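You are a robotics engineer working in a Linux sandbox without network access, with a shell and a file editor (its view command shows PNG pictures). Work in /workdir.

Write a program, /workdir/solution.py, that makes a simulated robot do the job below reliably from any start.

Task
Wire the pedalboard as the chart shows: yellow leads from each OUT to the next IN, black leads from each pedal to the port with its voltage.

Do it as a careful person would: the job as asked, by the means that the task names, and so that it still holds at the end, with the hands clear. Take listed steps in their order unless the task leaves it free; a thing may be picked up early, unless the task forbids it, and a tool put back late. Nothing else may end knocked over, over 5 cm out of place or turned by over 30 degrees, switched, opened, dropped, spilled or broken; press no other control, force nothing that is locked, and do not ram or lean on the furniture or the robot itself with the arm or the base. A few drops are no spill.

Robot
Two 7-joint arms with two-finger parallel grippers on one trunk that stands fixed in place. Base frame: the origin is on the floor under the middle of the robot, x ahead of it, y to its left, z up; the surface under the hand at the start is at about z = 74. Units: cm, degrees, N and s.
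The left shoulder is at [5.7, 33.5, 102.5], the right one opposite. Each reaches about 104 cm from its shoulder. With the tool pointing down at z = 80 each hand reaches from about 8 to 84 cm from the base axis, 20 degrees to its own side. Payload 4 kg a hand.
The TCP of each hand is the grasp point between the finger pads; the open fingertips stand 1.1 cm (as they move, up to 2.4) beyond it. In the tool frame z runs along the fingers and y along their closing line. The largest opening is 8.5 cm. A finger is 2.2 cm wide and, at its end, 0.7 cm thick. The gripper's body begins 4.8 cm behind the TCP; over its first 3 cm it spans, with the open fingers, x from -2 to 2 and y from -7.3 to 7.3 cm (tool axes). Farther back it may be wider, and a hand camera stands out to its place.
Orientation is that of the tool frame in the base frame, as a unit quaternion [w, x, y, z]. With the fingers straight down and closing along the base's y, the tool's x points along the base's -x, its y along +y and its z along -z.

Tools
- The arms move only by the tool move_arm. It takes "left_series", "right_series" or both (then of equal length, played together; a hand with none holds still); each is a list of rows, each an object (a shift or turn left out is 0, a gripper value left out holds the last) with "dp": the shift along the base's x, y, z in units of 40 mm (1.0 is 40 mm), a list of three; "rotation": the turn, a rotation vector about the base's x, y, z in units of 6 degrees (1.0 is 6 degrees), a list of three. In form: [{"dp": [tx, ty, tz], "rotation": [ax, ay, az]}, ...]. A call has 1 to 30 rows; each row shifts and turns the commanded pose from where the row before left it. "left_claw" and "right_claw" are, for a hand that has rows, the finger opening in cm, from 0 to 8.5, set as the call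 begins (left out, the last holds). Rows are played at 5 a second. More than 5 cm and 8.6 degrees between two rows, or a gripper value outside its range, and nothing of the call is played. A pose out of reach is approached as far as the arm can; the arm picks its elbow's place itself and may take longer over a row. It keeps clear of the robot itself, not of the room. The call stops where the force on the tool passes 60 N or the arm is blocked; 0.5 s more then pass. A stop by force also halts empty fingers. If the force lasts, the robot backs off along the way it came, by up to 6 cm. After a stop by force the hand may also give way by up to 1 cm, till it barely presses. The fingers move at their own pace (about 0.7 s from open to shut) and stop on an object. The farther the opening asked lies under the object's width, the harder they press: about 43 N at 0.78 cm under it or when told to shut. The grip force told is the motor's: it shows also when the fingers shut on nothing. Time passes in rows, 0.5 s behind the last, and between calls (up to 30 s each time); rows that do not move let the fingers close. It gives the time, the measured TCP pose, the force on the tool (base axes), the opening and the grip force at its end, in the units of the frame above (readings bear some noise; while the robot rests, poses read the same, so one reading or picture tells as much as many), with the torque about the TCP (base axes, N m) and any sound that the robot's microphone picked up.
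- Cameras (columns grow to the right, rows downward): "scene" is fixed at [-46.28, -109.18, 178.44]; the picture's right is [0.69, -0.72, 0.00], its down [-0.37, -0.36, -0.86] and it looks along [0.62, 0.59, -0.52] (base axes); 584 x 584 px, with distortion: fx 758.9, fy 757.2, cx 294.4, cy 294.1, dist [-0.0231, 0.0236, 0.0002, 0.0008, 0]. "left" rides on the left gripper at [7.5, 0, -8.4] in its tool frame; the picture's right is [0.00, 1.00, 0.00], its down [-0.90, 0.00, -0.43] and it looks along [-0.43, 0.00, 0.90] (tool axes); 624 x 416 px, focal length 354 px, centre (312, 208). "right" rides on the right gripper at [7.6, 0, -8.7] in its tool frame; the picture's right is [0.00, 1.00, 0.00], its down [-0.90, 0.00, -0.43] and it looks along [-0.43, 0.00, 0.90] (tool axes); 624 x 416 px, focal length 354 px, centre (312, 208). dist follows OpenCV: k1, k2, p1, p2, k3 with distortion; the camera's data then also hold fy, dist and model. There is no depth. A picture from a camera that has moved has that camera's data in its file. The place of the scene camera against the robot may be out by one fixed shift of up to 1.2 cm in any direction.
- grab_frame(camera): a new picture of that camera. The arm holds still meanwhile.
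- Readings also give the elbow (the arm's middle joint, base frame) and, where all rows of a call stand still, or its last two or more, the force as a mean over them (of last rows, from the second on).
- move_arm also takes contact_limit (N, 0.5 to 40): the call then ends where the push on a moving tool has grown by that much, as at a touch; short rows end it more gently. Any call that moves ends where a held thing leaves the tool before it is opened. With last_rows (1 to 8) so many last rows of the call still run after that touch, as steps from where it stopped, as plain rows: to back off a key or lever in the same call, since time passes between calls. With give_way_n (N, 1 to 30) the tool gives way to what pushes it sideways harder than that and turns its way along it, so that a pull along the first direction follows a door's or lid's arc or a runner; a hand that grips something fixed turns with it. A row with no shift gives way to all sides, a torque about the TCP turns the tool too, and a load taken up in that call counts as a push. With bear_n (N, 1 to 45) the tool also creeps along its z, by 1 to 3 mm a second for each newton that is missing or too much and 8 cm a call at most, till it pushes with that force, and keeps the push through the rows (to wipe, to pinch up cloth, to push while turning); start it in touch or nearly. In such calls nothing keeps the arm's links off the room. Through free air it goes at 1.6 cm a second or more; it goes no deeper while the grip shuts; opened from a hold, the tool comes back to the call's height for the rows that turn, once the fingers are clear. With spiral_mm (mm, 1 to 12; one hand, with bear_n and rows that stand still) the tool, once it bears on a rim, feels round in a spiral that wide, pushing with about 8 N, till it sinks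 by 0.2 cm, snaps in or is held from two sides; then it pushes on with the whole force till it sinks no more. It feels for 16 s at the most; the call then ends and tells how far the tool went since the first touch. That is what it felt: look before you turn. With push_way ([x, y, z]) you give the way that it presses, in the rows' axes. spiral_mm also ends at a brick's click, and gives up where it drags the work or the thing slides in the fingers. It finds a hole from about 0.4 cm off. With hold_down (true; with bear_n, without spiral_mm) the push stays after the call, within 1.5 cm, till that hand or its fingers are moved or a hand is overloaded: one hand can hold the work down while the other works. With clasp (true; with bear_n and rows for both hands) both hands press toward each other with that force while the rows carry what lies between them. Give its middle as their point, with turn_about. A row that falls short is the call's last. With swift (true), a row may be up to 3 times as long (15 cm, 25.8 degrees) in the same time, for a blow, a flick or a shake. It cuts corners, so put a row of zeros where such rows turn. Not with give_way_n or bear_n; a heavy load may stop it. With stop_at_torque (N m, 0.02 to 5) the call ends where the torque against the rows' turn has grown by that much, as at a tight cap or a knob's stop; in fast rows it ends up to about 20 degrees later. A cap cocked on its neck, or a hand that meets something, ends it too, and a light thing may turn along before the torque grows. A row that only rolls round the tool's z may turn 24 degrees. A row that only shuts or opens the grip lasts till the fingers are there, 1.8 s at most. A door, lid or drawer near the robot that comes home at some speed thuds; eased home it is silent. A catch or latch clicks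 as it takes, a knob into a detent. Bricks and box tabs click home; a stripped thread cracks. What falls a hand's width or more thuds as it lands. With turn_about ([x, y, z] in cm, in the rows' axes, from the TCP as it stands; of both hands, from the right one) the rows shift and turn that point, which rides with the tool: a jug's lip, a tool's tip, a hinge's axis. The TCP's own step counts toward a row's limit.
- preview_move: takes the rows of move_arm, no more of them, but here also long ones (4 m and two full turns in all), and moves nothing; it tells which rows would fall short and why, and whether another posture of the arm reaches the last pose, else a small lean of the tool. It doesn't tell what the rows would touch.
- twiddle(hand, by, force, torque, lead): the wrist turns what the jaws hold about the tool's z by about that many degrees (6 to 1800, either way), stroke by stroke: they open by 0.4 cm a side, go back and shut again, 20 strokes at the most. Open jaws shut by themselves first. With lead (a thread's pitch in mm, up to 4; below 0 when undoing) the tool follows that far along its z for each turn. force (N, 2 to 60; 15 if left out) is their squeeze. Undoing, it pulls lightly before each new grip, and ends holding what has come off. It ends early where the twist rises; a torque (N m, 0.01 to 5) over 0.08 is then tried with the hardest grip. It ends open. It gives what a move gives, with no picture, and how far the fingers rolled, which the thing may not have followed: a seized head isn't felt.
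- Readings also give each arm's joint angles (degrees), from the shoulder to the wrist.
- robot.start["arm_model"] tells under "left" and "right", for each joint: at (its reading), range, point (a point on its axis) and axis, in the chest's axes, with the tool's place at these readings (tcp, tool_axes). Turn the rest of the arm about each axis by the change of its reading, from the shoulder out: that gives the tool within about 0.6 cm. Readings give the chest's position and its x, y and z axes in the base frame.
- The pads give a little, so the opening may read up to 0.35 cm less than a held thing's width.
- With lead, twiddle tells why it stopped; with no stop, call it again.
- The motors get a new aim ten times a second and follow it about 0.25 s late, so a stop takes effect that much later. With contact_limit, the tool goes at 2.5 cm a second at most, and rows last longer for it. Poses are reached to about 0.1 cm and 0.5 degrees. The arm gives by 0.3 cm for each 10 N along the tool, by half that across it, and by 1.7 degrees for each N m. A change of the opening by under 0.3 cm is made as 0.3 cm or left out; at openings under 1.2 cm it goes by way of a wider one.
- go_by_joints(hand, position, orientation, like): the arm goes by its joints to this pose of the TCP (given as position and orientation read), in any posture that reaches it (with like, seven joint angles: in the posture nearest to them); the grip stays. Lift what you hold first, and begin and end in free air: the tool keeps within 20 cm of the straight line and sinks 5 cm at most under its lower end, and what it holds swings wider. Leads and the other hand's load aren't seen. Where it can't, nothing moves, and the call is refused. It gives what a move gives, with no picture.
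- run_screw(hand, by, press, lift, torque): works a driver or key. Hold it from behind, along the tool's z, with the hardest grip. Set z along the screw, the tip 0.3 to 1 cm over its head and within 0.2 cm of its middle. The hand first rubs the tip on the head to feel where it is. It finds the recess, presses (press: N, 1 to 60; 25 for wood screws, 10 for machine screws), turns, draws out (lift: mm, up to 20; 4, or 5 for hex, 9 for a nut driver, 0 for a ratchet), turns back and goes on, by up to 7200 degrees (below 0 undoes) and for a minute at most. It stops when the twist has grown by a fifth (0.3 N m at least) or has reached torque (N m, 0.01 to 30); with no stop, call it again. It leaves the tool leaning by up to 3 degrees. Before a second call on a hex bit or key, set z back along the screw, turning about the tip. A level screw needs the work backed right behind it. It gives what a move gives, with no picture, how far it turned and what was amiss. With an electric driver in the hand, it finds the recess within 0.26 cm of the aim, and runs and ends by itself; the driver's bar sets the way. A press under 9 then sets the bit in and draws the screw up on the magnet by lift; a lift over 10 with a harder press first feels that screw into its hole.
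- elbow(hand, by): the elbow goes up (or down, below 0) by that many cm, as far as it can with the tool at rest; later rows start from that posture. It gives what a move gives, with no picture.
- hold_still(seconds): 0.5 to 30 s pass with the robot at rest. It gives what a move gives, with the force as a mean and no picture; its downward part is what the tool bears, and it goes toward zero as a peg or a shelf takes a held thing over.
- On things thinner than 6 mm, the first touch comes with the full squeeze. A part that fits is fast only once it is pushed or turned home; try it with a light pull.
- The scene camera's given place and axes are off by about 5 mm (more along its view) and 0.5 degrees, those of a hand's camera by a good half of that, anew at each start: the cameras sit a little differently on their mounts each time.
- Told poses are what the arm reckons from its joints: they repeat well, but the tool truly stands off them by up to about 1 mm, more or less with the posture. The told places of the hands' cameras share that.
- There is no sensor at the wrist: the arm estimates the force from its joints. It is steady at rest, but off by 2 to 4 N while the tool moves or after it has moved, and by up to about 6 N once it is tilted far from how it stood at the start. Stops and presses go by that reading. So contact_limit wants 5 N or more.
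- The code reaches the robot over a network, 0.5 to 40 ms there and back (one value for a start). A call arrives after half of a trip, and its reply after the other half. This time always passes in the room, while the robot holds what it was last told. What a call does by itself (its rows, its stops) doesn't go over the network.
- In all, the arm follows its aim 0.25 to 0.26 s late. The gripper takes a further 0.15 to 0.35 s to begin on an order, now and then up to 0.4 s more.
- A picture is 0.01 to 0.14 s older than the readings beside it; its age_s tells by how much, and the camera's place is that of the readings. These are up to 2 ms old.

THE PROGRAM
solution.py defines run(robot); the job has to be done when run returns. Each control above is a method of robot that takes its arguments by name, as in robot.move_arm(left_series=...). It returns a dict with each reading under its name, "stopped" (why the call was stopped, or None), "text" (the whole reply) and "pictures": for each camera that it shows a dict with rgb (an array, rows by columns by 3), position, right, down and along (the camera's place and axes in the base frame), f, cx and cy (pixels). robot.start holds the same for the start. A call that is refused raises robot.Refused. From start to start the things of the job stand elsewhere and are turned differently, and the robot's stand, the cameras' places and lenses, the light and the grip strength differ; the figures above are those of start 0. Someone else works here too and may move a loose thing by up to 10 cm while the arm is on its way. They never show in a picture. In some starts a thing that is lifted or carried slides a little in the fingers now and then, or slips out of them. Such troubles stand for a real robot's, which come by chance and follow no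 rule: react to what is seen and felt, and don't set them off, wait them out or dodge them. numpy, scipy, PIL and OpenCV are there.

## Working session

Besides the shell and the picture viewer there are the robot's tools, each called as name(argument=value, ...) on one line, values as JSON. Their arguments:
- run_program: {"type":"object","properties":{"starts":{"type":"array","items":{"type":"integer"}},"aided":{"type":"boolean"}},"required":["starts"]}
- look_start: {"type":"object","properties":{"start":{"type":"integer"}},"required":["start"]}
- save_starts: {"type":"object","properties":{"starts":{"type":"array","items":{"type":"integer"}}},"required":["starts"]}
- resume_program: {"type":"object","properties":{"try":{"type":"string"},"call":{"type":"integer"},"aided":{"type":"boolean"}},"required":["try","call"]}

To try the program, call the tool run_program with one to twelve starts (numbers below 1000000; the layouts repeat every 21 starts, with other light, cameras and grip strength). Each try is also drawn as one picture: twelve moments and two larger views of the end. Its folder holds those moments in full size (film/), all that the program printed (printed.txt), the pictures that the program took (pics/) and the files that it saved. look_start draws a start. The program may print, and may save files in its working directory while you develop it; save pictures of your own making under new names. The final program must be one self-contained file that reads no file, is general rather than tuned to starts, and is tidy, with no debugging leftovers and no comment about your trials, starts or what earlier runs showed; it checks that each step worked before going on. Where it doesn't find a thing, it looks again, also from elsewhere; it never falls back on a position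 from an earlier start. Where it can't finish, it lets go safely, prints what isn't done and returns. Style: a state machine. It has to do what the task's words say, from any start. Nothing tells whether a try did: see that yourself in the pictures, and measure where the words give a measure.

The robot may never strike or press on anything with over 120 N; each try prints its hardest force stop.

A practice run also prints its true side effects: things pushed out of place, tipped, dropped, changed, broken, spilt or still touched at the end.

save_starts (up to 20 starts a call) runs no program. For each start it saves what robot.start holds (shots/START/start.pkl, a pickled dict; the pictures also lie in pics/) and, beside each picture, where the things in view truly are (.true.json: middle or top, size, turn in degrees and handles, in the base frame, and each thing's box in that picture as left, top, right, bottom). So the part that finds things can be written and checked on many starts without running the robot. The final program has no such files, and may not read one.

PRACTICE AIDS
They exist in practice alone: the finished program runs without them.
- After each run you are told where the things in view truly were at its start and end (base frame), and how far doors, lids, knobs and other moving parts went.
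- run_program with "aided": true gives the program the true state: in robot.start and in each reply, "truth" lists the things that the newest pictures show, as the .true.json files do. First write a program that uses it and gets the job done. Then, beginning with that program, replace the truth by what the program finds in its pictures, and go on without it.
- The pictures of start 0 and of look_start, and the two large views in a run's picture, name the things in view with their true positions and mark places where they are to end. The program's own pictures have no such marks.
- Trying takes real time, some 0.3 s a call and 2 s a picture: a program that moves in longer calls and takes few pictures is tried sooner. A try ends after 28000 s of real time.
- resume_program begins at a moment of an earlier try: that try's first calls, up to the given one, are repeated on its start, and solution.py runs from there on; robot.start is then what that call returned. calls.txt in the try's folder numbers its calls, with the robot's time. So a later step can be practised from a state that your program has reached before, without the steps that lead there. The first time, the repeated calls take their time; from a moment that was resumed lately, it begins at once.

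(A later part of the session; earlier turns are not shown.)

```bash
cd /workdir && cat src/g_job.py
```

```text
# ---------------------------------------------------------------- the job

class State(Enum):
    POSTURE = auto()
    FIND_BOARD = auto()
    READ_SOCKETS = auto()
    READ_CHART = auto()
    SURVEY = auto()
    PLAN = auto()
    LOOK = auto()
    GRASP = auto()
    CARRY = auto()
    AIM = auto()
    ENTER = auto()
    FEEL = auto()
    SEAT = auto()
    WITHDRAW = auto()
    LAY_DOWN = auto()
    LET_GO = auto()
    UNHOOK = auto()
    INSPECT = auto()
    FINISH = auto()
    DONE = auto()


SOCKET_VIEWS = ((18, 0, 25, 32, 0), (21, -35, 25, 25, 0), (13, 0, 35, 24, 0), (14, 35, 25, 25, 0), (19, 0, 5, 28, 0),
                (16, 0, 0, 28, -18))        # how far to the hand's side, then as viewpoint takes them
MOVE_BUDGET = 70
TIDY_BUDGET = 9                     # moves for one link after which other leads are left where they lie
SNAG_BUDGET = 8
SNAG_FORCE = 14.0                   # a move with or near a cable ends at this pull
HOME_STRETCH = 1.4                  # over this last part of its way a socket holds a plug straight
HOME_WITHIN = 0.4
HOME_FORCE = 22.0
ENTERED, STAYS_IN = 0.5, 1.1        # depths at which a tip is surely past the rim, and carries its plug


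class Job:
    """The state machine: each state is a method that does one step, checks it and names the next state."""

    def __init__(self, robot):
        self.arms = Arms(robot)
        self.sockets = self.board = self.move = self.planner = None
        self.links = []
        self.plugged = {}           # for each socket with a plug in it, how far that is short of home
        self.doubtful = set()       # sockets to look at closely
        self.all_checked = False
        self.made = []              # all moves that were begun
        self.setbacks = []          # those that failed
        self.pulled = []            # sockets whose plug was taken out again
        self.tried = []             # for each round of planning, the link that it served
        self.snags = []             # the hand of each snag
        self.last_down = {}         # for each hand, its last pose among the cables

    def run(self):
        state = State.POSTURE
        while state is not State.DONE:
            state = self.step(state)

    def step(self, state):
        try:
            return getattr(self, state.name.lower())()
        except Snagged as snag:
            self.snags.append(snag.hand)
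            return State.UNHOOK

    @property
    def open_links(self):
        return [link for link in self.links if any(self.plugged.get(socket) != 0.0 for socket in link.sockets)]

    def kind_in(self, socket):
        return next(link.kind for link in self.links if socket in link.sockets)

    def plug_in(self, socket):
        return Plug.seated(self.kind_in(socket), socket, self.plugged[socket])

    def pictures_from(self, choices):
        """A picture by each hand from the first of its poses that it reaches."""
        paths = {}
        for hand, poses in choices.items():
            for pose in poses:
                if self.arms.within_reach(hand, pose):
                    paths[hand] = [pose]
                    break
        if paths and not self.arms.move(paths):
            for hand, path in paths.items():
                self.arms.move({hand: path})
        return [self.arms.picture(hand) for hand in paths]

    def set_back(self, state=State.LET_GO):
        self.setbacks.append(self.made[-1])
        return state

    # ------------------------------------------------------------ getting to know the board

    def posture(self):
        for hand in HANDS:
            self.arms.take_work_posture(hand)
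        return State.FIND_BOARD

    def find_board(self):
        pictures = []
        for yaw in (0.0, 35.0, -30.0, 70.0):
            pictures += self.pictures_from({hand: [Pose(np.array([42.0, SIDE[hand] * 24.0, 38.0]), SIDE[hand] * yaw, 22.0)]
                                            for hand in HANDS})
            frame = rough_board(pictures)
            if frame:
                self.arms.frames = {hand: Frame(frame.origin + ROUGH_TABLE_Z * UP, frame.yaw) for hand in HANDS}
                return State.READ_SOCKETS
        return State.FINISH

    def read_sockets(self):
        """Look at the boxes' fronts from several sides, which also calibrates the cameras."""
        pictures = []
        for shift in (0.0, -6.0, 6.0):
            for v, yaw, tilt, distance, below in SOCKET_VIEWS:
                pictures += self.pictures_from({hand: [
                    viewpoint(np.array([0.0, SIDE[hand] * v + 2.0 + shift, SOCKET_H]), yaw, tilt + more / 2, distance + more, below)
                    for more in (0, 4, 8, 12)] for hand in HANDS})
            calibrate(self.arms, pictures)
            self.sockets = name_sockets(calibrate(self.arms, pictures))
            if self.sockets:
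                self.board = Board(self.sockets)
                return State.READ_CHART
        return State.FINISH

    def read_chart(self):
        for aside, distance in ((12.0, 48.0), (4.0, 55.0), (20.0, 44.0)):
            for picture in self.pictures_from({hand: [
                    viewpoint(np.array([25.0, self.board.middle + SIDE[hand] * aside, 12.0]), -SIDE[hand] * 10.0, 34.0,
                              distance + more, below=9.0) for more in (0, 10)] for hand in HANDS}):
                chain = chart_row(picture)
                if chain and chain[-1] == AMP:
                    self.links = list_links(self.sockets, chain)
                    return State.SURVEY
        return State.FINISH

    # ------------------------------------------------------------ seeing and deciding

    def survey(self):
        """Trace all leads from above, and from other places too while one is unclear."""
        pictures, views = [], []
        for shift in (0.0, 9.0, -12.0):
            new = self.pictures_from({hand: [Pose(np.array([u, self.board.middle + v + shift, 41.0]), 0.0, tilt)
                                             for u, tilt in ((-25.0, 8.0), (-30.0, 12.0), (-36.0, 17.0), (-43.0, 22.0))]
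                                      for hand, v in (("left", 19.0), ("right", -27.0))})
            pictures += new
            if not self.board.edges_known and not self.board.find_edges(pictures):
                continue
            views += [TopView(picture, self.board, (self.board.front / 2 + 4.0, picture.eye[1]),
                              (5.0 - self.board.front / 2, 47.0)) for picture in new]
            seated = [self.plug_in(socket) for socket in self.plugged]
            leads = [lead for kind in KINDS for lead in find_leads(
                views, kind, [plug for plug in seated if plug.kind is kind], [link.sockets for link in self.links])]
            self.planner = Planner(self.arms, self.board, leads, self.made, self.setbacks)
            if self.is_as_expected(leads):
                break
        return State.PLAN if views else State.FINISH

    def is_as_expected(self, leads):
        """Whether all leads were seen whole, and seated just where they were put."""
        expected = [link.sockets & set(self.plugged) for link in self.links]
        return (len(leads) == len(self.links) and all(plug.match for lead in leads for plug in lead.plugs)
                and all(sockets in [lead.sockets for lead in leads] for sockets in expected))

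    def crossed_links(self):
        """Links whose sockets were seen to hold plugs of two different leads."""
        whole = [lead for lead in self.planner.leads if all(plug.match for plug in lead.plugs)]
        return [link for link in self.links if sum(bool(lead.sockets & link.sockets) for lead in whole) == 2]

    def proposals(self):
        """Moves, the most urgent first: keep leads on the table, put right what is in the sockets, make the open links."""
        yield from self.planner.ranked(self.planner.rescues(), 6)
        for socket, short in self.plugged.items():
            if short:
                stuck = sum(move.hold.piece.socket == socket for move in self.setbacks) > 1 + 2 * self.pulled.count(socket)
                yield from self.planner.ranked(self.planner.in_socket(socket, pull_out=stuck), 6)
        for link in self.crossed_links():
            socket = [socket for socket in self.plugged if socket in link.sockets][-1]
            if self.pulled.count(socket) < 2:
                yield from self.planner.ranked(self.planner.in_socket(socket, pull_out=True), 6)
        links = self.open_links
        for first, link in enumerate(links):
            yield from self.planner.moves(links[first:], tidy=self.tried.count(link) <= TIDY_BUDGET)

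    def plan(self):
        """Take the first proposal that the arms can follow; when there is none, check every socket once more."""
        self.tried.append(next(iter(self.open_links), None))
        if len(self.tried) > MOVE_BUDGET:
            return State.FINISH
        for move in self.proposals():
            hand, idle = move.hold.hand, other(move.hold.hand)
            if self.arms.prepare({hand: self.planner.path(move), idle: [self.arms.rest(idle)]}):
                self.move, self.all_checked = move, False
                self.made.append(move)
                return State.LOOK
        if self.all_checked:
            return State.FINISH
        self.doubtful, self.all_checked = {socket for link in self.links for socket in link.sockets}, True
        return State.INSPECT

    # ------------------------------------------------------------ one move

    def look(self):
        """Measure a loose piece from two places; it may have been moved meanwhile."""
        hand, piece = self.move.hold.hand, self.move.hold.piece
        alongs = np.arange(-2.4, 2.5, 0.3) if isinstance(piece, Plug) else [0.0]
        views, sightings = [], []
        for index in range(2):
            paths = {hand: [self.move.holding(piece=piece).looks(self.arms)[index]], other(hand): [self.arms.rest(other(hand))]}
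            if not self.arms.move(paths, **{hand + "_claw": self.move.hold.opening}):
                return self.set_back()
            if not piece.socket:
                views.append(TopView(self.arms.picture(hand), self.board, piece.middle, (9.0, 9.0), cell=0.06))
                piece = views[-1].search(piece, alongs, np.arange(-3.0, 3.1, 0.2), range(-24, 25, 8))
                sightings.append(piece)
                if piece.match < 0.65:
                    return self.set_back()
        if views:
            piece = fit_piece(triangulate(views, sightings), views)
            if piece.middle[2] < piece.radius + 0.45 and piece.pitch > -8.0:
                piece = fit_piece(piece, views[1:], lying=True)
        for share in (0.0, 0.5, 1.0):
            move = self.move.holding(piece=piece, tilt=self.move.hold.tilt - share * piece.pitch * (-1 if self.move.hold.turn else 1))
            if piece.match > 0.7 and self.planner.is_clear(move, margin=0.05):
                self.move = move
                return State.GRASP
        return self.set_back()

    def grasp(self):
        """Lower the open fingers round the piece, feeling for the table, and shut them."""
        hold, arms = self.move.hold, self.arms
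        arms.sounds.clear()
        self.last_down[hold.hand] = hold.pose
        if hold.piece.socket:
            self.doubtful.add(hold.piece.socket)
        over, aside = hold.pose.shifted(1.6 * UP), -self.planner.sidestep(hold) * INWARD
        if not self.follow([hold.backed_off(3.5).shifted(aside), *[over.shifted(aside)] * bool(aside.any()), over]):
            return self.set_back()
        on_table = hold.bite < BITE
        aim = hold.pose.shifted(-0.45 * on_table * UP)
        stopped = not arms.play({hold.hand: arms.rows(hold.hand, [aim], pace=0.2)}, contact_limit=6.0)
        height = arms.pose(hold.hand).place[2]
        if height > hold.pose.place[2] + 0.25:
            return self.set_back()
        if on_table:
            arms.nudge(hold.hand, (TABLE_GAP + (0.0 if stopped else height - aim.place[2])) * UP)
        arms.grip(hold.hand, 0.0)
        return State.CARRY if self.is_held() else self.set_back()

    def is_held(self):
        width = 2 * self.move.hold.piece.radius
        return max(width - 0.3, 0.04) < self.arms.opening(self.move.hold.hand) < width + 0.2

    def follow(self, path):
        """Take the working hand along a path; False if something held it back."""
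        return self.arms.move({self.move.hold.hand: path}, pace=2.5, contact_limit=SNAG_FORCE)

    def carry(self):
        hold = self.move.hold
        if hold.piece.socket and self.move.socket:
            return State.SEAT
        if hold.piece.socket:
            self.pulled.append(hold.piece.socket)
            if not self.back_out(hold.piece.socket):
                return self.set_back()
        arrived = self.follow(self.move.route())
        if not self.is_held():
            return self.set_back()
        if arrived:
            return State.AIM if self.move.socket else State.LAY_DOWN
        here = hold.held(self.arms.pose(hold.hand))
        place = here.middle + min(gap(hold.piece.middle, here.middle), 4.0) * unit(lifted(hold.piece.middle - here.middle, 0.0))
        self.move = Move(hold, [(place + min(-9.0 - place[0], 0.0) * INWARD, wrap(here.yaw, hold.piece.yaw))])
        self.follow(self.move.route()[-1:])
        return self.set_back(State.LAY_DOWN)

    def aim(self):
        """See where the plug sits in the fingers now, and bring its tip before the socket's mouth."""
        hold, arms = self.move.hold, self.arms
        self.move = self.move.holding(slide=slide_of(hold.held(arms.pose(hold.hand)), arms.picture(hold.hand)))
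        self.doubtful.add(self.move.socket)
        arrived = arms.move({hold.hand: [self.move.plugged(-0.6)]}, pace=0.6)
        return State.ENTER if arrived and self.is_held() else State.WITHDRAW

    def tip(self):
        """Where the held plug's tip is; its u is its depth in the socket."""
        return self.move.hold.riding(self.move.hold.piece.tip, self.arms.pose(self.move.hold.hand))

    def push(self, depth, force):
        """Push the plug to a depth against a force at most, and ease off again."""
        arms, hand = self.arms, self.move.hold.hand
        way, start = depth + ARM_GIVE * force - self.tip()[0], arms.pose(hand).place[0]
        if way > 0.0 and arms.nudge(hand, way * INWARD, math.ceil(way / 0.25), contact_limit=force):
            arms.nudge(hand, (arms.pose(hand).place[0] - start - way) * INWARD)

    def rock(self, sway, force):
        """Rock the plug about its tip while pushing, which frees one that is wedged."""
        hold, tip, pose = self.move.hold, self.tip(), self.arms.pose(self.move.hold.hand)
        leans = [replace(pose, yaw=pose.yaw + 1.5 * aside, tilt=pose.tilt + sway * up)
                 for aside, up in ((0, -1), (1, -0.5), (1, 0.5), (0, 1), (-1, 0.5), (-1, -0.5), (0, -1), (0, 0))]
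        self.arms.press(hold.hand, force, [hold.placing(hold.piece.tip, tip, lean) for lean in leans])

    def back_out(self, socket):
        """Draw the held plug straight back from a socket; False if it stays in."""
        for _ in range(3):
            way = self.tip()[0] + STANDOFF
            if way < 0.4:
                self.plugged.pop(socket, None)
                return True
            self.arms.nudge(self.move.hold.hand, -way * INWARD, math.ceil(way / 0.4), contact_limit=30.0)
        return False

    def enter(self):
        """Push the tip into the socket's mouth; a power plug's is so short that only the snap tells it is in."""
        if self.move.hold.piece.kind is PATCH:
            self.push(ENTERED + 0.4, 10.0)
            return State.SEAT if self.tip()[0] > ENTERED else State.FEEL
        self.push(POWER.tip, HOME_FORCE)
        if self.arms.heard("snap"):
            return self.seated()
        return State.FEEL if sum(move.socket == self.move.socket for move in self.setbacks) > 2 else State.WITHDRAW

    def feel(self):
        """Feel round for the mouth with a tip that has met the rim."""
        self.arms.press(self.move.hold.hand, 9.0, spiral_mm=4.5)
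        return State.SEAT if self.is_held() and ("sank" in self.arms.stop or self.tip()[0] > ENTERED) else State.WITHDRAW

    def seat(self):
        """Push until the plug snaps home; a long tip gently where it could wedge, and rocking it where it sticks."""
        socket, kind = self.move.socket, self.move.hold.piece.kind
        straight = kind.tip - HOME_STRETCH
        for sway in (0.0, 2.5, 4.5, 6.5) if kind is PATCH else (0.0,):
            if sway:
                self.rock(*((sway, 11.0) if self.tip()[0] < straight else (2.5, 18.0)))
            if self.tip()[0] < straight:
                self.push(straight, 14.0)
            if self.tip()[0] > straight - 0.1:
                self.push(kind.tip, HOME_FORCE)
            if self.arms.heard("snap"):
                return self.seated()
            if not self.is_held():
                break
        if kind is POWER or self.tip()[0] < STAYS_IN:
            return State.WITHDRAW
        self.plugged[socket] = float(np.clip(kind.tip - self.tip()[0], HOME_WITHIN, kind.tip))
        return self.set_back()

    def seated(self):
        self.plugged[self.move.socket] = 0.0
        return State.LET_GO

    def withdraw(self):
        """Take a plug that did not go in back to a free place on the table."""
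        self.arms.ease_off(self.move.hold.hand)
        if not (self.back_out(self.move.socket) and self.is_held()):
            return self.set_back()
        _, self.move = self.planner.withdrawal(self.move.hold, self.move.socket)
        self.follow(self.move.route()[1:])
        return self.set_back(State.LAY_DOWN)

    def lay_down(self):
        hold = self.move.hold
        pose = self.arms.pose(hold.hand)
        self.follow([pose.shifted((LAY_H - hold.held(pose).middle[2]) * UP)])
        return State.LET_GO

    def let_go(self):
        hold, arms = self.move.hold, self.arms
        arms.ease_off(hold.hand)
        if arms.opening(hold.hand) < hold.opening - 0.3:
            arms.grip(hold.hand, hold.opening - 0.1)
        pose = self.last_down[hold.hand] = arms.pose(hold.hand)
        self.follow([pose.shifted(3.0 * UP - 0.4 * INWARD), pose.shifted(13.0 * UP - 3.0 * INWARD)])
        if arms.stop:
            raise Snagged(hold.hand)
        if arms.heard("pop"):
            self.doubtful.update(self.plugged)
        return State.INSPECT if self.doubtful else State.SURVEY

    def unhook(self):
        """Free a hand that has caught a cable: give the cable slack, open wide and leave it to one side."""
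        hand = self.snags[-1]
        if hand not in self.last_down or len(self.snags) > SNAG_BUDGET:
            return State.FINISH
        (u, v, _), yaw = self.last_down[hand].place, self.last_down[hand].yaw
        low = Pose(np.array([min(u, -10.0), v, 8.0]), yaw)
        way = heading(wrap(2.0 * yaw) / 2.0) * (-5.0 if len(self.snags) % 2 else 3.0)
        self.doubtful.update(self.plugged)
        self.arms.move({hand: [low]}, pace=2.0, contact_limit=25.0)
        self.arms.grip(hand, 7.0)
        self.arms.move({hand: [low.shifted(way), low.shifted(way).at_height(28.0)]}, contact_limit=SNAG_FORCE)
        if self.arms.stop:
            raise Snagged(hand)
        return self.set_back(State.INSPECT if self.doubtful else State.SURVEY)

    def inspect(self):
        """Look closely at a doubtful socket: is it empty, or how far is its plug in?"""
        socket = max(self.doubtful, key=lambda socket: socket.v)
        self.doubtful.remove(socket)
        hand = min(HANDS, key=lambda hand: self.planner.strain(hand, 20.0, socket)
                   + 0.02 * np.linalg.norm(self.arms.pose(hand).place - socket.mouth))
        snapped, shorts, hole = self.plugged.pop(socket, None) == 0.0, [], False
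        for aside in (0.0, 6.0, -6.0):
            poses = [viewpoint(socket.mouth - 1.5 * INWARD, 0.0, tilt, 24.0, below=10.0).shifted(aside * LEFTWARD)
                     for tilt in (12.0, 20.0, 28.0, 36.0)]
            pose = next((pose for pose in poses if self.arms.within_reach(hand, pose)), poses[-1])
            self.arms.move({hand: [pose], other(hand): [self.arms.rest(other(hand))]})
            picture = self.arms.picture(hand)
            hole |= any(abs(sighting.v - socket.v) < 0.4 for sighting in sight_sockets(picture))
            match, short = plug_in(TopView(picture, self.board, socket.mouth - 4.0 * INWARD, (7.0, 9.0), cell=0.06),
                                   self.kind_in(socket), socket)
            shorts += [short] * bool(match > 0.85)
            if len(shorts) > (hole or not snapped) or (hole and not shorts and match < 0.6):
                break
        if len(shorts) > hole:          # two views tell a plug that is part way in from one that lies under the socket
            short = float(np.mean(shorts))
            self.plugged[socket] = 0.0 if snapped and short < HOME_WITHIN else max(short, 0.2)
        elif snapped and not hole:
            self.plugged[socket] = 0.0
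        return State.INSPECT if self.doubtful else State.SURVEY

    def finish(self):
        if len(self.snags) <= SNAG_BUDGET:
            self.arms.move({hand: [self.arms.rest(hand)] for hand in HANDS})
        if not self.links:
            print("Not done: the board, its sockets or the chart could not be read; nothing was wired.")
        for link in self.open_links:
            print(f"Not done: {link}.")
        for link in self.crossed_links() if self.planner else []:
            print(f"Not done: {link}; these sockets hold different leads.")
        return State.DONE


def run(robot):
    Job(robot).run()
```

```bash
cd /workdir && sed -n 1,200p src/e_leads.py
```

```text
# ---------------------------------------------------------------- the leads

BODY, RELIEF = 3.1, 1.0             # lengths of a plug's body and of the sleeve behind it


@dataclass(frozen=True)
class Kind:
    """A kind of lead."""
    name: str
    tip: float                      # length of the metal tip
    radius: float
    sleeve_radius: float
    cable_radius: float
    cable_length: float


PATCH = Kind("yellow", 3.0, 0.7, 0.48, 0.27, 28.5)
POWER = Kind("black", 0.9, 0.55, 0.38, 0.175, 32.8)
KINDS = (PATCH, POWER)


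@dataclass(frozen=True, eq=False)
class Piece:
    """A short straight piece of a lead's cable; match tells how well it was seen."""
    kind: Kind
    middle: np.ndarray
    yaw: float
    pitch: float = 0.0
    match: float = 1.0
    socket: Socket = None           # the one that it is in

    EXTENT = (-1.6, 1.6)            # how far along it pictures are compared

    @property
    def radius(self):
        return self.kind.cable_radius

    @property
    def cylinders(self):
        """Radius, back and front of each coloured part."""
        return [(self.radius, -9.0, 9.0)]

    @cached_property
    def axis(self):
        return heading(self.yaw, self.pitch)

    def at(self, ahead):
        return self.middle + np.multiply.outer(ahead, self.axis)

    def surroundings(self, step):
        """Distances along and across it at which pictures are compared."""
        width = self.radius + 0.6
        return [values.ravel() for values in np.meshgrid(np.arange(*self.EXTENT, step),
                                                         np.linspace(-width, width, round(2 * width / step) + 1))]

    def render(self, eye, rays, blur):
        """How much of each ray from an eye it covers."""
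        offset, slope = eye - self.middle, rays @ self.axis
        sine = np.sqrt(np.maximum(1 - slope ** 2, 1e-4))
        aside = np.abs(rays @ np.cross(self.axis, offset)) / sine
        along = (offset @ self.axis - (rays @ offset) * slope) / sine ** 2
        depth = -np.inf
        for radius, back, front in self.cylinders:
            bulge = np.sqrt(np.maximum(radius ** 2 - aside ** 2, 1e-4)) * np.abs(slope)
            depth = np.maximum(depth, np.minimum(radius - aside, np.minimum(front - along, along - back) * sine + bulge))
        return 0.5 + 0.5 * np.tanh(depth / blur)


@dataclass(frozen=True, eq=False)
class Plug(Piece):
    """A plug, by the middle of its body."""

    EXTENT = (-3.3, 2.7)

    @classmethod
    def seated(cls, kind, socket, short=0.0, yaw=0.0):
        """A plug in a socket, so far short of home; one that is barely in droops."""
        pitch = np.interp(short, [1.2, 1.6, 1.9], [0.0, 1.5, 5.0])
        return cls(kind, socket.mouth - (BODY / 2 + short) * heading(yaw, pitch), yaw, pitch, socket=socket)

    @property
    def radius(self):
        return self.kind.radius

    @property
    def cylinders(self):
        return [(self.radius, -BODY / 2, BODY / 2), (self.kind.sleeve_radius - 0.04, -BODY / 2 - RELIEF / 2, 0.0),
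                (self.kind.sleeve_radius - 0.11, -BODY / 2 - RELIEF, 0.0), (self.kind.cable_radius, -9.0, 0.0)]

    @property
    def tip(self):
        return self.at(BODY / 2 + self.kind.tip)

    @property
    def rear(self):
        return self.at(-BODY / 2 - RELIEF)


@dataclass(eq=False)
class Lead:
    """A cable's course, in steps of 1 cm from its first plug to its second; an unseen plug has no match."""
    kind: Kind
    plugs: list
    course: np.ndarray

    @property
    def sockets(self):
        return {plug.socket for plug in self.plugs} - {None}

    @cached_property
    def beads(self):
        """Balls that make up the lead: rows of u, v, h and radius."""
        kind, cable = self.kind, np.vstack([self.course, (self.course[1:] + self.course[:-1]) / 2])
        parts = [(cable, kind.cable_radius)]
        for plug in self.plugs:
            parts += [(plug.at(np.linspace(-1.3, 1.3, 6)), kind.radius), (plug.at(np.array([-2.0])), kind.sleeve_radius),
                      (np.linspace(plug.at(1.8), plug.tip, 5), 0.3)]
        return np.vstack([np.insert(points, 3, radius, axis=1) for points, radius in parts])

    def far_plug(self, plug):
        return self.plugs[plug is self.plugs[0]]

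    def outer_plug(self, side):
        """The plug that lies farther left (side above 0) or right."""
        return max(self.plugs, key=lambda plug: side * plug.middle[1])

    def alongside(self, lead):
        """Where its cable runs close to another lead: points midway between the two, and how far inward of that it is."""
        nearest = lead.beads[gap(self.course[:, None, :2], lead.beads[:, :2]).argmin(1), :3]
        close = gap(self.course, nearest) < 2.0
        return (self.course + nearest)[close] / 2, (self.course - nearest)[close, 0]

    def crosses(self, lead):
        _, inward = self.alongside(lead)
        return (inward > 0.3).any() and (inward < -0.3).any()

    def pieces(self, plug):
        """What a hand might take to move a plug: pairs of a piece and how far it is behind that plug."""
        course = self.course if plug is self.plugs[0] else self.course[::-1]
        pieces = [(Piece(self.kind, course[step], bearing(course[step - 1] - course[step + 1])), step + BODY / 2 + RELIEF)
                  for step in range(2, len(course) - 2, 2)]
        far = self.far_plug(plug)
        return pieces + [(end, gap(end.middle, plug.middle)) for end in (plug, far) if end.match and not end.socket]


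# ---------------------------------------------------------------- seeing the leads

BLIND_COST, OVERHANG_COST = 0.8, 0.35       # for a cm of cable that a picture can't show, or that is off the table
KINK_COST = 8.0


def likeness(model, seen, weight, across):
    """How well what is seen (last axis) correlates with a model; something along one flank is partly forgiven."""
    best = 0.0
    for flank, price in ((0.0, 0.0), (1.0, 0.07), (-1.0, 0.07)):
        share = weight * ((across * flank <= 0) | (model > 0.5))
        share = share / (share.sum(-1, keepdims=True) + 1e-6)
        a, b = (values - (share * values).sum(-1, keepdims=True) for values in (model, seen))
        spread = np.sqrt((share * a * a).sum(-1) * ((share * b * b).sum(-1) + 0.002) + 1e-9)
        best = np.maximum(best, (share * a * b).sum(-1) / spread - price)
    return best * ((weight * model).sum(-1) > 0.65 * model.sum())


class TopView:
    """A picture laid flat on the table, with maps of how much each spot looks like each kind of lead."""
    HEIGHT = 0.4

    def __init__(self, picture, board, middle, half_size, cell=0.1):
        self.picture, self.cell = picture, cell
        self.corner = np.array([middle[0] - half_size[0], middle[1] - half_size[1], self.HEIGHT])
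        self.points = grid(self.corner, cell * INWARD, cell * LEFTWARD, *(int(2 * half / cell) for half in half_size))
        rgb = picture.sample(picture.rgb, self.points) + 1.0
        hidden = np.zeros(rgb.shape[:2], np.uint8)
        for low, high in board.boxes:
            corners = self.flatten(np.array(list(itertools.product(*zip(low, high)))))
            cv2.fillConvexPoly(hidden, cv2.convexHull(self.cells(corners).round().astype(np.int32)), 1)
        valid = picture.shows(self.points) & (board.margin(self.points) > 0.3) & (hidden == 0)
        bare = np.where(valid[..., None], rgb, np.median(rgb[valid], axis=0) if valid.any() else 1.0)
        bare = cv2.resize(bare, None, fx=cell / 0.4, fy=cell / 0.4, interpolation=cv2.INTER_AREA)
        bare = cv2.medianBlur(np.clip(bare, 1, 255).astype(np.uint8), 15).astype(np.float32)
        red, _, blue = np.moveaxis(rgb / cv2.resize(cv2.blur(bare, (5, 5)), rgb.shape[1::-1]), -1, 0)
        self.valid = valid.astype(np.float32)
        self.blind_cost = np.where(board.margin(self.points) > 0.3, BLIND_COST, OVERHANG_COST)
        self.maps = {PATCH: np.clip((red - blue) / np.maximum(red, 0.55) / 0.7, 0, 1) * self.valid,
                     POWER: np.clip((0.9 - np.maximum(red, blue)) / 0.6, 0, 1) * self.valid}

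    def flatten(self, points, height=HEIGHT):
        """Where the camera's rays through points reach a height."""
        eye = self.picture.eye
        return eye + (points - eye) * (eye[2] - np.asarray(height))[..., None] / np.maximum(eye[2] - points[..., 2:], 1.0)

    def cells(self, points):
        return ((points[..., :2] - self.corner[:2]) / self.cell)[..., ::-1]

    def read(self, image, points, outside=0.0):
        """A map's values at flat points, given in rows and columns."""
        return cv2.remap(image, self.cells(points).astype(np.float32), None, cv2.INTER_LINEAR,
                         borderMode=cv2.BORDER_CONSTANT, borderValue=outside)
```

```bash
cd /workdir && cat tmp/sv.py | head -60; cat tmp/rdbg.py | head -60; python3 tmp/br.py 027_start25676 | cut -c1-220
```

```text
"""sv.py run:move,move ... : stitched top views of the survey BEFORE each move, with the traced leads and the move"""
import sys,re; sys.path.insert(0,'/workdir/tmp')
from dat import *
ims=[]
for a in sys.argv[1:]:
    run,ms=a.split(':'); L=open(f'/workdir/runs/{run}/log.txt').read().split('\n')
    for m in ms.split(','):
        i=next((i for i,l in enumerate(L) if l.startswith(f'MOVE {m} ')),len(L)-1); j=max(k for k in range(i) if re.match(r'S\d+ ',L[k])); n=int(L[j].split()[0][1:])
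        k=j-1; idx=[]
        while k>=0 and not re.match(r'(LET_GO|INSPECT|READ_CHART|PLAN) ->',L[k]):
            g=re.search(r'pic (\d+) \w+ SURVEY',L[k]); idx+=[int(g[1])] if g else []; k-=1
        P=[pic(raw(run,x)) for x in sorted(idx)[:2]]; D=pickle.load(open(f'/workdir/runs/{run}/s{n:03d}.pkl','rb')); v0=D['sockets']['grey','18V'][1]
        c=1/6.2; pts=S.grid(np.array([5,v0+60,0.4]),-c*S.INWARD,-c*S.LEFTWARD,int(34/c),int(124/c)); im=np.zeros(pts.shape[:2]+(3,),np.float32)
        for p in P:
            sel=(p.shows(pts)&((pts[...,1]>v0-4)==(p.hand=='left')))|(p.shows(pts)&(im.sum(-1)==0)); im[sel]=p.sample(p.rgb,pts)[sel]
        im=np.ascontiguousarray(im[...,::-1].astype(np.uint8)); C=lambda p:(int((v0+60-p[1])/c),int((5-p[0])/c))
        for q,l in enumerate(D['leads']):
            col=[(255,0,0),(0,150,0),(0,0,255)][q%3]
            for p in l['course'][::2]: cv2.circle(im,C(p),1,col,-1)
            for p in l['plugs']: cv2.circle(im,C(p['middle']),9 if p['match'] else 4,col,1)
        g=re.match(r'MOVE.*?\((\S+) (\S+) .*',L[i])
        if g:
            st=re.findall(r'\((\S+) (\S+) y\S+\)',L[i]); path=[(float(g[1]),float(g[2]))]+[(float(a),float(b)) for a,b in st]
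            for a,b in zip(path,path[1:]): cv2.arrowedLine(im,C(a),C(b),(255,0,255),1,tipLength=5/max(np.hypot(*np.subtract(C(a),C(b))),5))
        cv2.putText(im,run.split('start')[1]+':'+m+' p%d'%min(idx),(4,14),0,.5,(255,0,255),2); ims.append(im)
while len(ims)%2: ims.append(ims[0]*0)
cv2.imwrite('/workdir/tmp/v.png',np.vstack([np.hstack(ims[i:i+2]) for i in range(0,len(ims),2)]))
"""rdbg.py run move: options of the first open link in a real survey"""
import sys; sys.path.insert(0,'/workdir/tmp')
from t_look2 import *
from psim import mv
run=sys.argv[1]
for m in sys.argv[2:]:
    job=jobof(run,survey_before(run,int(m)))
    P=job.planner; links=job.open_links; sh=P.share_out(links)
    for l in links: print(l, l in sh and ([S.np.round(p.middle[:2],1) for p in sh[l].plugs], P.way_out(sh[l],links[:links.index(l)])))
    link=links[0]; lead=sh[link]; plug,socket,side=P.next_plug(lead,link); print(plug.middle,socket,side,'mire',P.mire(lead,plug.middle))
    for name,o in (('seat',P.seatings(lead,plug,socket,side)),('stage',P.stagings(lead,plug,socket,side)),('clear',P.clearings(lead,plug)),('drag',P.drags(lead,plug)),('fetch',P.fetchings(link))):
        o=sorted(o,key=lambda x:x[0]); print(name,len(o),[('%.1f'%c,mv(m),P.is_clear(m)) for c,m in o[:4]])
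    print([mv(m) for m in S.itertools.islice(job.proposals(),6)])
== 027_start25676
1 rB(-10,-44,y-98)t24>(-15,-55,y-103) | 2 rB(-9,-52,y-98)>(-10,-55,y-100) | 3 rY(-13,2,y-91)>(-13,-60,y-91) ? | 4 lY(-9,2,y86)t12>blueOUT ? | 5 lYc(-15,-0,y-67)t-44T>(-11,-11,y-74) THUD ? | 6 rY(-17,-14,y-90)R>(-13,-18,y
```

```bash
cd /workdir && python3 tmp/sv.py 027_start25676:3,4,5,6 && python3 tmp/lg.py 027_start25676 3-5 | cut -c1-200 | head -80
```

```text
MOVE 3 right yellow Plug(-12.80 1.58 0.70 y-91 p0 m0.98) tilt0 turn0 roll0 -> lay (-13 -10 y-91) (-13 -60 y-91)
#90 t=146.2 l[-28.76 44.53 36.08] [0 5 0] op8.52 F[-1 1 0] r[-19.83 1.85 15.41] [-91 0 0] op2.24 F[0 0 1]
#92 pic 26 right LOOK
#93 t=148.5 l[-28.75 44.52 36.08] [0 5 0] op8.52 F[-1 1 0] r[-12.78 1.42 9.44] [-91 0 0] op2.24 F[1 -1 1]
#95 pic 27 right LOOK
   seen Plug(-12.77 1.52 0.70 y-92 p0 m0.98)
#96 t=152.5 r[-12.73 1.71 3.99] [-92 0 0] op2.24 F[0 0 2] {cl: 14.0}
#97 t=155.2 r[-12.77 1.72 2.47] [-92 0 0] op2.24 F[0 -2 4] {cl: 6.0} STOP stopped in row 10 (right hand): touch
#98 t=155.9 r[-12.78 1.75 2.58] [-92 0 0] op2.24 F[0 -2 3]
#99 t=157.0 r[-12.69 1.65 2.61] [-92 0 0] op1.36 F[0 -2 4]
#100 t=184.2 r[-13.45 -59.46 8.25] [-91 0 0] op1.36 F[1 1 0] {cl: 14.0}
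#101 t=186.7 r[-13.39 -59.38 3.35] [-91 0 0] op1.36 F[1 0 1] {cl: 14.0}
#102 t=187.8 r[-13.4 -59.38 3.34] [-91 0 0] op2.20 F[1 0 1]
#103 t=193.7 r[-16.4 -59.45 16.44] [-91 0 0] op2.24 F[1 0 0] {cl: 14.0}
#104 t=196.8 l[-25. 17.11 40.95] [0 8 0] op8.52 F[-1 1 -1] r[-24.94 -28.9 40.95] [0 8 0] op2.24 F[1 -1 2]
#106 pic 28 left SURVEY
#108 pic 29 right SURVEY
#109 t=202.5 l[-25.02 26.15 41.1 ] [0 8 0] op8.52 F[-2 0 0] r[-25.02 -19.85 41.05] [0 8 0] op2.24 F[0 -2 1]
#111 pic 30 left SURVEY
#113 pic 31 right SURVEY
#114 t=211.0 l[-24.96 5.32 40.99] [0 8 0] op8.52 F[-2 -1 -1] r[-24.99 -40.91 41.02] [0 8 0] op2.24 F[1 -2 1]
#116 pic 32 left SURVEY
#118 pic 33 right SURVEY
S3 edges [-20.8  55.7 -64.1] ok=False
      yellow Plug(-7.77 -14.60 0.70 y-47 p0 m0.91) Plug(-18.73 15.38 0.70 y100 p0 m0.97)
      yellow Plug(-10.57 -30.53 0.70 y-86 p0 m0.86) Plug(-8.51 2.22 0.70 y86 p0 m0.98)
      yellow Plug(-13.54 -59.71 0.70 y-92 p0 m0.94) Plug(-11.72 -27.18 0.27 y82 p0 m0.00)
      black Plug(-15.86 -3.27 0.55 y91 p0 m0.90) Plug(-14.74 -40.49 0.55 y-89 p0 m0.92)
      black Plug(-10.52 -55.41 0.55 y-102 p0 m0.90) Plug(-3.77 -19.02 0.55 y80 p0 m0.90)
      black Plug(-15.14 -55.31 0.55 y-104 p0 m0.88) Plug(-7.06 -19.18 0.55 y79 p0 m0.89)
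MOVE 4 left yellow Plug(-8.51 2.22 0.70 y86 p0 m0.98) tilt12 turn0 roll0 -> blue OUT (-10 6 y43) (-6 9 y0) (-6 9 y0)
#120 t=224.5 l[-15.78 -0.09 15.52] [86 12 0] op2.36 F[-2 1 -2] r[-28.6 -43.42 36.07] [0 5 0] op2.24 F[1 -1 0]
#122 pic 34 left LOOK
#123 t=227.0 l[-8.57 0.69 9.4 ] [85 12 0] op2.36 F[-1 2 0] r[-28.51 -43.48 36.09] [0 5 0] op2.24 F[1 0 0]
#125 pic 35 left LOOK
   seen Plug(-8.41 2.20 0.70 y86 p0 m0.99)
#126 t=231.0 l[-8.51 1.51 4.2 ] [85 12 0] op2.32 F[0 0 1] {cl: 14.0}
#127 t=233.7 l[-8.5 1.46 2.6 ] [86 12 0] op2.36 F[-1 2 4] {cl: 6.0}
#128 t=234.4 l[-8.55 1.51 2.71] [86 12 0] op2.32 F[0 1 -1]
#129 t=235.6 l[-8.48 1.45 2.78] [86 12 0] op1.40 F[-1 1 -1]
#130 t=243.0 l[-6.18 8.82 6.06] [0 12 0] op1.40 F[-3 2 2] {cl: 14.0}
#132 pic 36 left AIM
#133 t=244.7 l[-6.04 8.82 6.14] [0 12 0] op1.40 F[-4 2 0]
   slide 0.20
#134 t=247.1 l[-4.12 8.77 6.08] [0 12 0] op1.40 F[-8 3 0] {cl: 10.0}
#135 t=247.8 l[-4.12 8.78 6.06] [0 12 0] op1.40 F[-6 1 0]
   depth 1.27
#136 t=249.3 l[-3.39 8.76 6.1 ] [0 12 0] op1.40 F[-12 3 1] {cl: 14.0}
#137 t=250.0 l[-3.4 8.78 6.08] [0 12 0] op1.40 F[-6 1 0]
#138 t=252.3 l[-2.16 8.78 6.1 ] [0 11 0] op1.40 F[-24 4 5] {cl: 22.0}  ['heard: snap']
#139 t=253.0 l[-2.19 8.8 6.05] [0 12 0] op1.40 F[-4 0 0]
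   depth 3.19
#140 t=254.3 l[-2.12 8.88 6.13] [0 12 0] op2.24 F[0 2 1]
#141 t=260.9 l[-5.1 8.78 19.05] [0 12 0] op2.24 F[0 1 -1] {cl: 14.0}
#142 t=262.4 l[-3.55 8.83 18.81] [0 12 0] op2.24 F[-2 2 0] r[-28.57 -43.51 36.09] [1 5 0] op2.24 F[2 0 0]
#144 pic 37 left INSPECT
   plugged {} 1
#145 t=266.4 l[-24.89 17.05 40.98] [0 8 0] op2.24 F[-1 0 0] r[-25.02 -28.84 41.04] [0 8 0] op2.24 F[1 0 1]
#147 pic 38 left SURVEY
#149 pic 39 right SURVEY
#150 t=271.5 l[-25.01 26.18 41.02] [0 8 0] op2.24 F[-2 1 -2] r[-24.96 -19.8 41.01] [0 8 0] op2.24 F[1 -1 0]
#152 pic 40 left SURVEY
#154 pic 41 right SURVEY
#155 t=279.7 l[-25.03 5.2 41.08] [0 8 0] op2.24 F[0 1 -1] r[-24.94 -40.82 41.01] [0 8 0] op2.24 F[1 0 0]
#157 pic 42 left SURVEY
#159 pic 43 right SURVEY
S4 edges [-20.8  55.7 -64.1] ok=False
      yellow blue OUT(-1.55 8.81 4.10 y0 p0 m1.00) Plug(-12.61 -16.35 0.70 y-82 p0 m0.96)
      yellow Plug(-13.55 -59.66 0.70 y-92 p0 m0.94) Plug(-11.97 -27.07 0.70 y85 p0 m0.97)
      yellow Plug(-11.78 -8.13 0.70 y-64 p0 m0.92) Plug(-20.49 23.02 0.27 y92 p0 m0.00)
      black Plug(-15.93 -3.43 0.55 y92 p0 m0.91) Plug(-14.74 -40.44 0.55 y-89 p0 m0.92)
      black Plug(-7.09 -19.15 0.55 y79 p0 m0.93) Plug(-15.15 -55.28 0.55 y-104 p0 m0.88)
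      black Plug(-10.54 -55.40 0.55 y-102 p0 m0.89) Plug(-3.72 -18.98 0.55 y79 p0 m0.92)
#160 t=300.0 go_b l[-24.75 5.25 36.05] [113 -44 0] op2.24 F[-1 2 1]
MOVE 5 left yellow Piece(-14.78 -0.29 0.27 y-67 p0 m1.00) tilt-44 turn180 roll0 -> lay (-11 -11 y-74) (-11 -11 y-74)
#162 t=302.7 l[-24.8 5.29 12.63] [113 -44 0] op1.44 F[-1 1 2] r[-28.67 -43.55 36.07] [0 5 0] op2.24 F[2 -1 0]
#164 pic 44 left LOOK
#165 t=304.8 l[-16.95 4.89 7.85] [113 -44 0] op1.44 F[-2 1 1] r[-28.52 -43.55 36.07] [0 5 0] op2.24 F[1 -2 -1]
#167 pic 45 left LOOK
   seen Piece(-14.83 -0.21 0.27 y-69 p0 m0.98)
```

View /workdir/tmp/v.png

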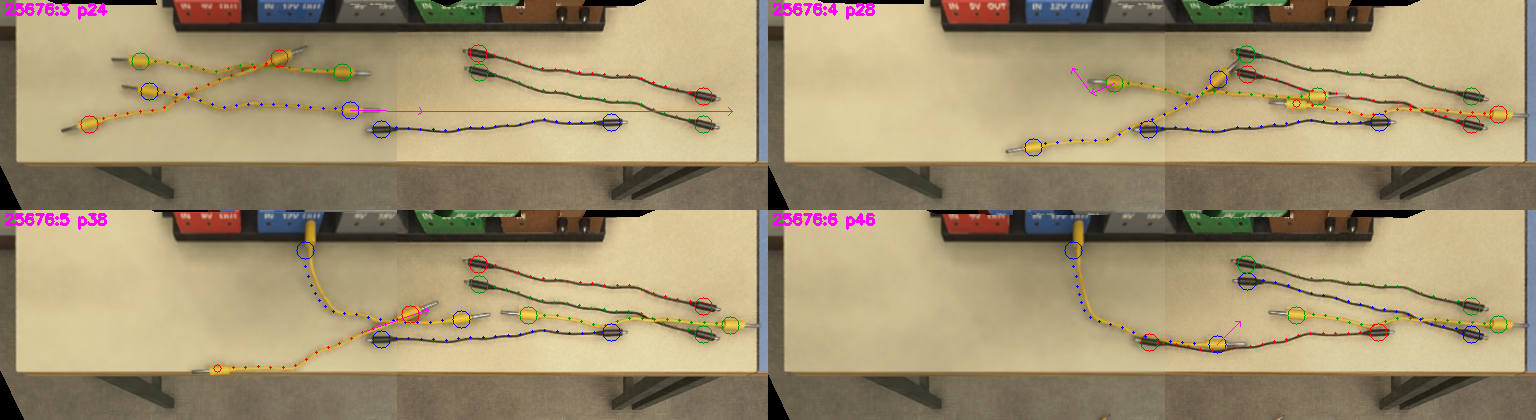

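```bash
cd /workdir && cat tmp/t_edge.py; for p in 021_ 022_ 023_ 026_ 027_; do python3 tmp/t_edge.py 3.0 $p | cut -c1-260; done
```

```text
import sys,re,glob
runs=sorted(sum([glob.glob('/workdir/runs/'+a+'*') for a in sys.argv[2:]],[])); lim=float(sys.argv[1])
for run in runs:
    L=open(run+'/log.txt').read().split('\n'); mv='start'; prev=[]; out=[]; i=0
    while i<len(L):
        l=L[i]
        if l.startswith('MOVE'):
            g=re.match(r'MOVE (\d+) (\w)\w+ (\w)\w+ (.*?)\((\S+) (\S+) .*-> (.*?) ?(\(.*)?$',l); st=g[8] or ''
            mv='%s %s%s(%.0f,%.0f)>%s'%(g[1],g[3].upper(),'c'*(g[4]=='Piece'),float(g[5]),float(g[6]),g[7].replace(' ','') if g[7]!='lay' else st[st.rfind('('):].replace(' ',','))
        g=re.match(r'S\d+ edges \[ *(\S+) +(\S+) +(\S+) *\]',l)
        if g:
            front=float(g[1]); now=[]
            while L[i+1].startswith('      '):
                i+=1
                if L[i].count('Plug(')<2: continue
                for u,v,m in re.findall(r'Plug\((\S+) (\S+) \S+ y\S+ p\S+ m(\S+)\)',L[i]):
                    now.append((L[i].split()[0][0].upper(),float(u)-front,float(v),float(m)))
            for k,mg,v,m in now:
                if mg<lim and not any(k==a and abs(mg-b)<0.4 and abs(v-c)<2 for a,b,c,_ in prev): out.append('%s: %s m%.1f v%.0f%s'%(mv,k,mg,v,'' if m else '?'))
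            prev=now
        i+=1
    if out: print(run[14:],' | '.join(out))
021_start47 start: B m2.4 v-12
021_start49 start: B m2.1 v-37
021_start52 start: B m0.9 v-45
021_start54 start: Y m2.3 v33
021_start74 8 B(-7,-22)>(-18,-52,y-93): B m2.7 v-52
021_start83 17 B(-9,-54)>(-18,-59,y-111): B m2.8 v-59
021_start90 start: B m2.6 v-28
022_start105 start: Y m2.6 v6 | 14 B(-10,-55)>(-18,-61,y-110): B m2.9 v-62 | 34 B(-15,-3)>blue12V: Y m0.4 v-13
022_start111 start: B m2.6 v-33 | 21 Y(-10,-17)>(-12,-7,y92): B m2.0 v-3 | 22 Yc(-11,-15)>(-16,-21,y-81): B m2.7 v-7 | 27 B(-18,1)>(-18,6,y97): B m2.5 v6 | 39 Y(-13,-14)>(-18,-18,y112): Y m2.8 v-18
022_start59 start: Y m2.9 v3 | start: B m2.9 v-38 | 2 B(-18,-38)>(-18,-56,y-94): B m3.0 v-56
023_start126 start: Y m2.6 v7 | 14 Bc(-4,-33)>(-15,-25,y87): B m2.9 v-52 | 39 Bc(-10,-36)>(-16,-33,y84): B m2.1 v-58 | 41 Bc(-15,-31)>(-12,-38,y106): B m1.3 v-60 | 42 B(-12,-31)>(-16,-17,y106): B m2.1 v-60
023_start132 start: B m2.8 v-29
023_start147 start: Y m2.6 v7 | 16 B(-9,-58)>(-18,-60,y-110): B m2.6 v-59 | 23 Yc(-10,-33)>(-10,-24,y80): B m2.1 v-58
023_start153 start: B m2.6 v-32
023_start65 17 B(-8,-17)>blue12V: B m2.3 v17
023_start68 start: B m2.3 v-9 | 3 Y(-6,8)>(-10,-56,y-91): B m2.8 v-23?
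023_start70 start: B m2.1 v-37
023_start73 start: B m1.0 v-43 | 1 B(-10,-7)>(-7,1,y74): B m2.4 v-34 | 19 B(-9,-53)>(-18,-58,y-110): B m2.7 v-58
023_start75 start: Y m2.4 v38
023_start80 start: Y m2.6 v3 | start: B m2.7 v-37
026_start168 start: Y m2.7 v6
026_start174 start: B m2.5 v-32
026_start176 11 B(-12,-20)>red9V: B m2.9 v24
026_start178 start: B m1.0 v-45 | 1 B(-10,-9)>(-7,1,y74): B m2.6 v-35
026_start180 start: Y m2.4 v38
026_start181 17 Yc(-12,-35)>(-14,-33,y85): Y m2.2 v-57
026_start185 start: Y m2.7 v4 | start: B m2.6 v-36 | 3 B(-18,-36)>(-18,-55,y-94): B m2.8 v-55
026_start189 start: Y m2.7 v5
027_start21781 21 Y(-12,-21)>(-18,-24,y104): Y m2.9 v-24
027_start22559 start: B m2.4 v-12
027_start23338 start: B m2.0 v-37
027_start25676 3 Y(-13,2)>(-13,-60,y-91): Y m2.1 v15 | 4 Y(-9,2)>blueOUT: Y m0.3 v23?
027_start28770 start: Y m2.6 v6
027_start29553 start: B m2.6 v-28
```

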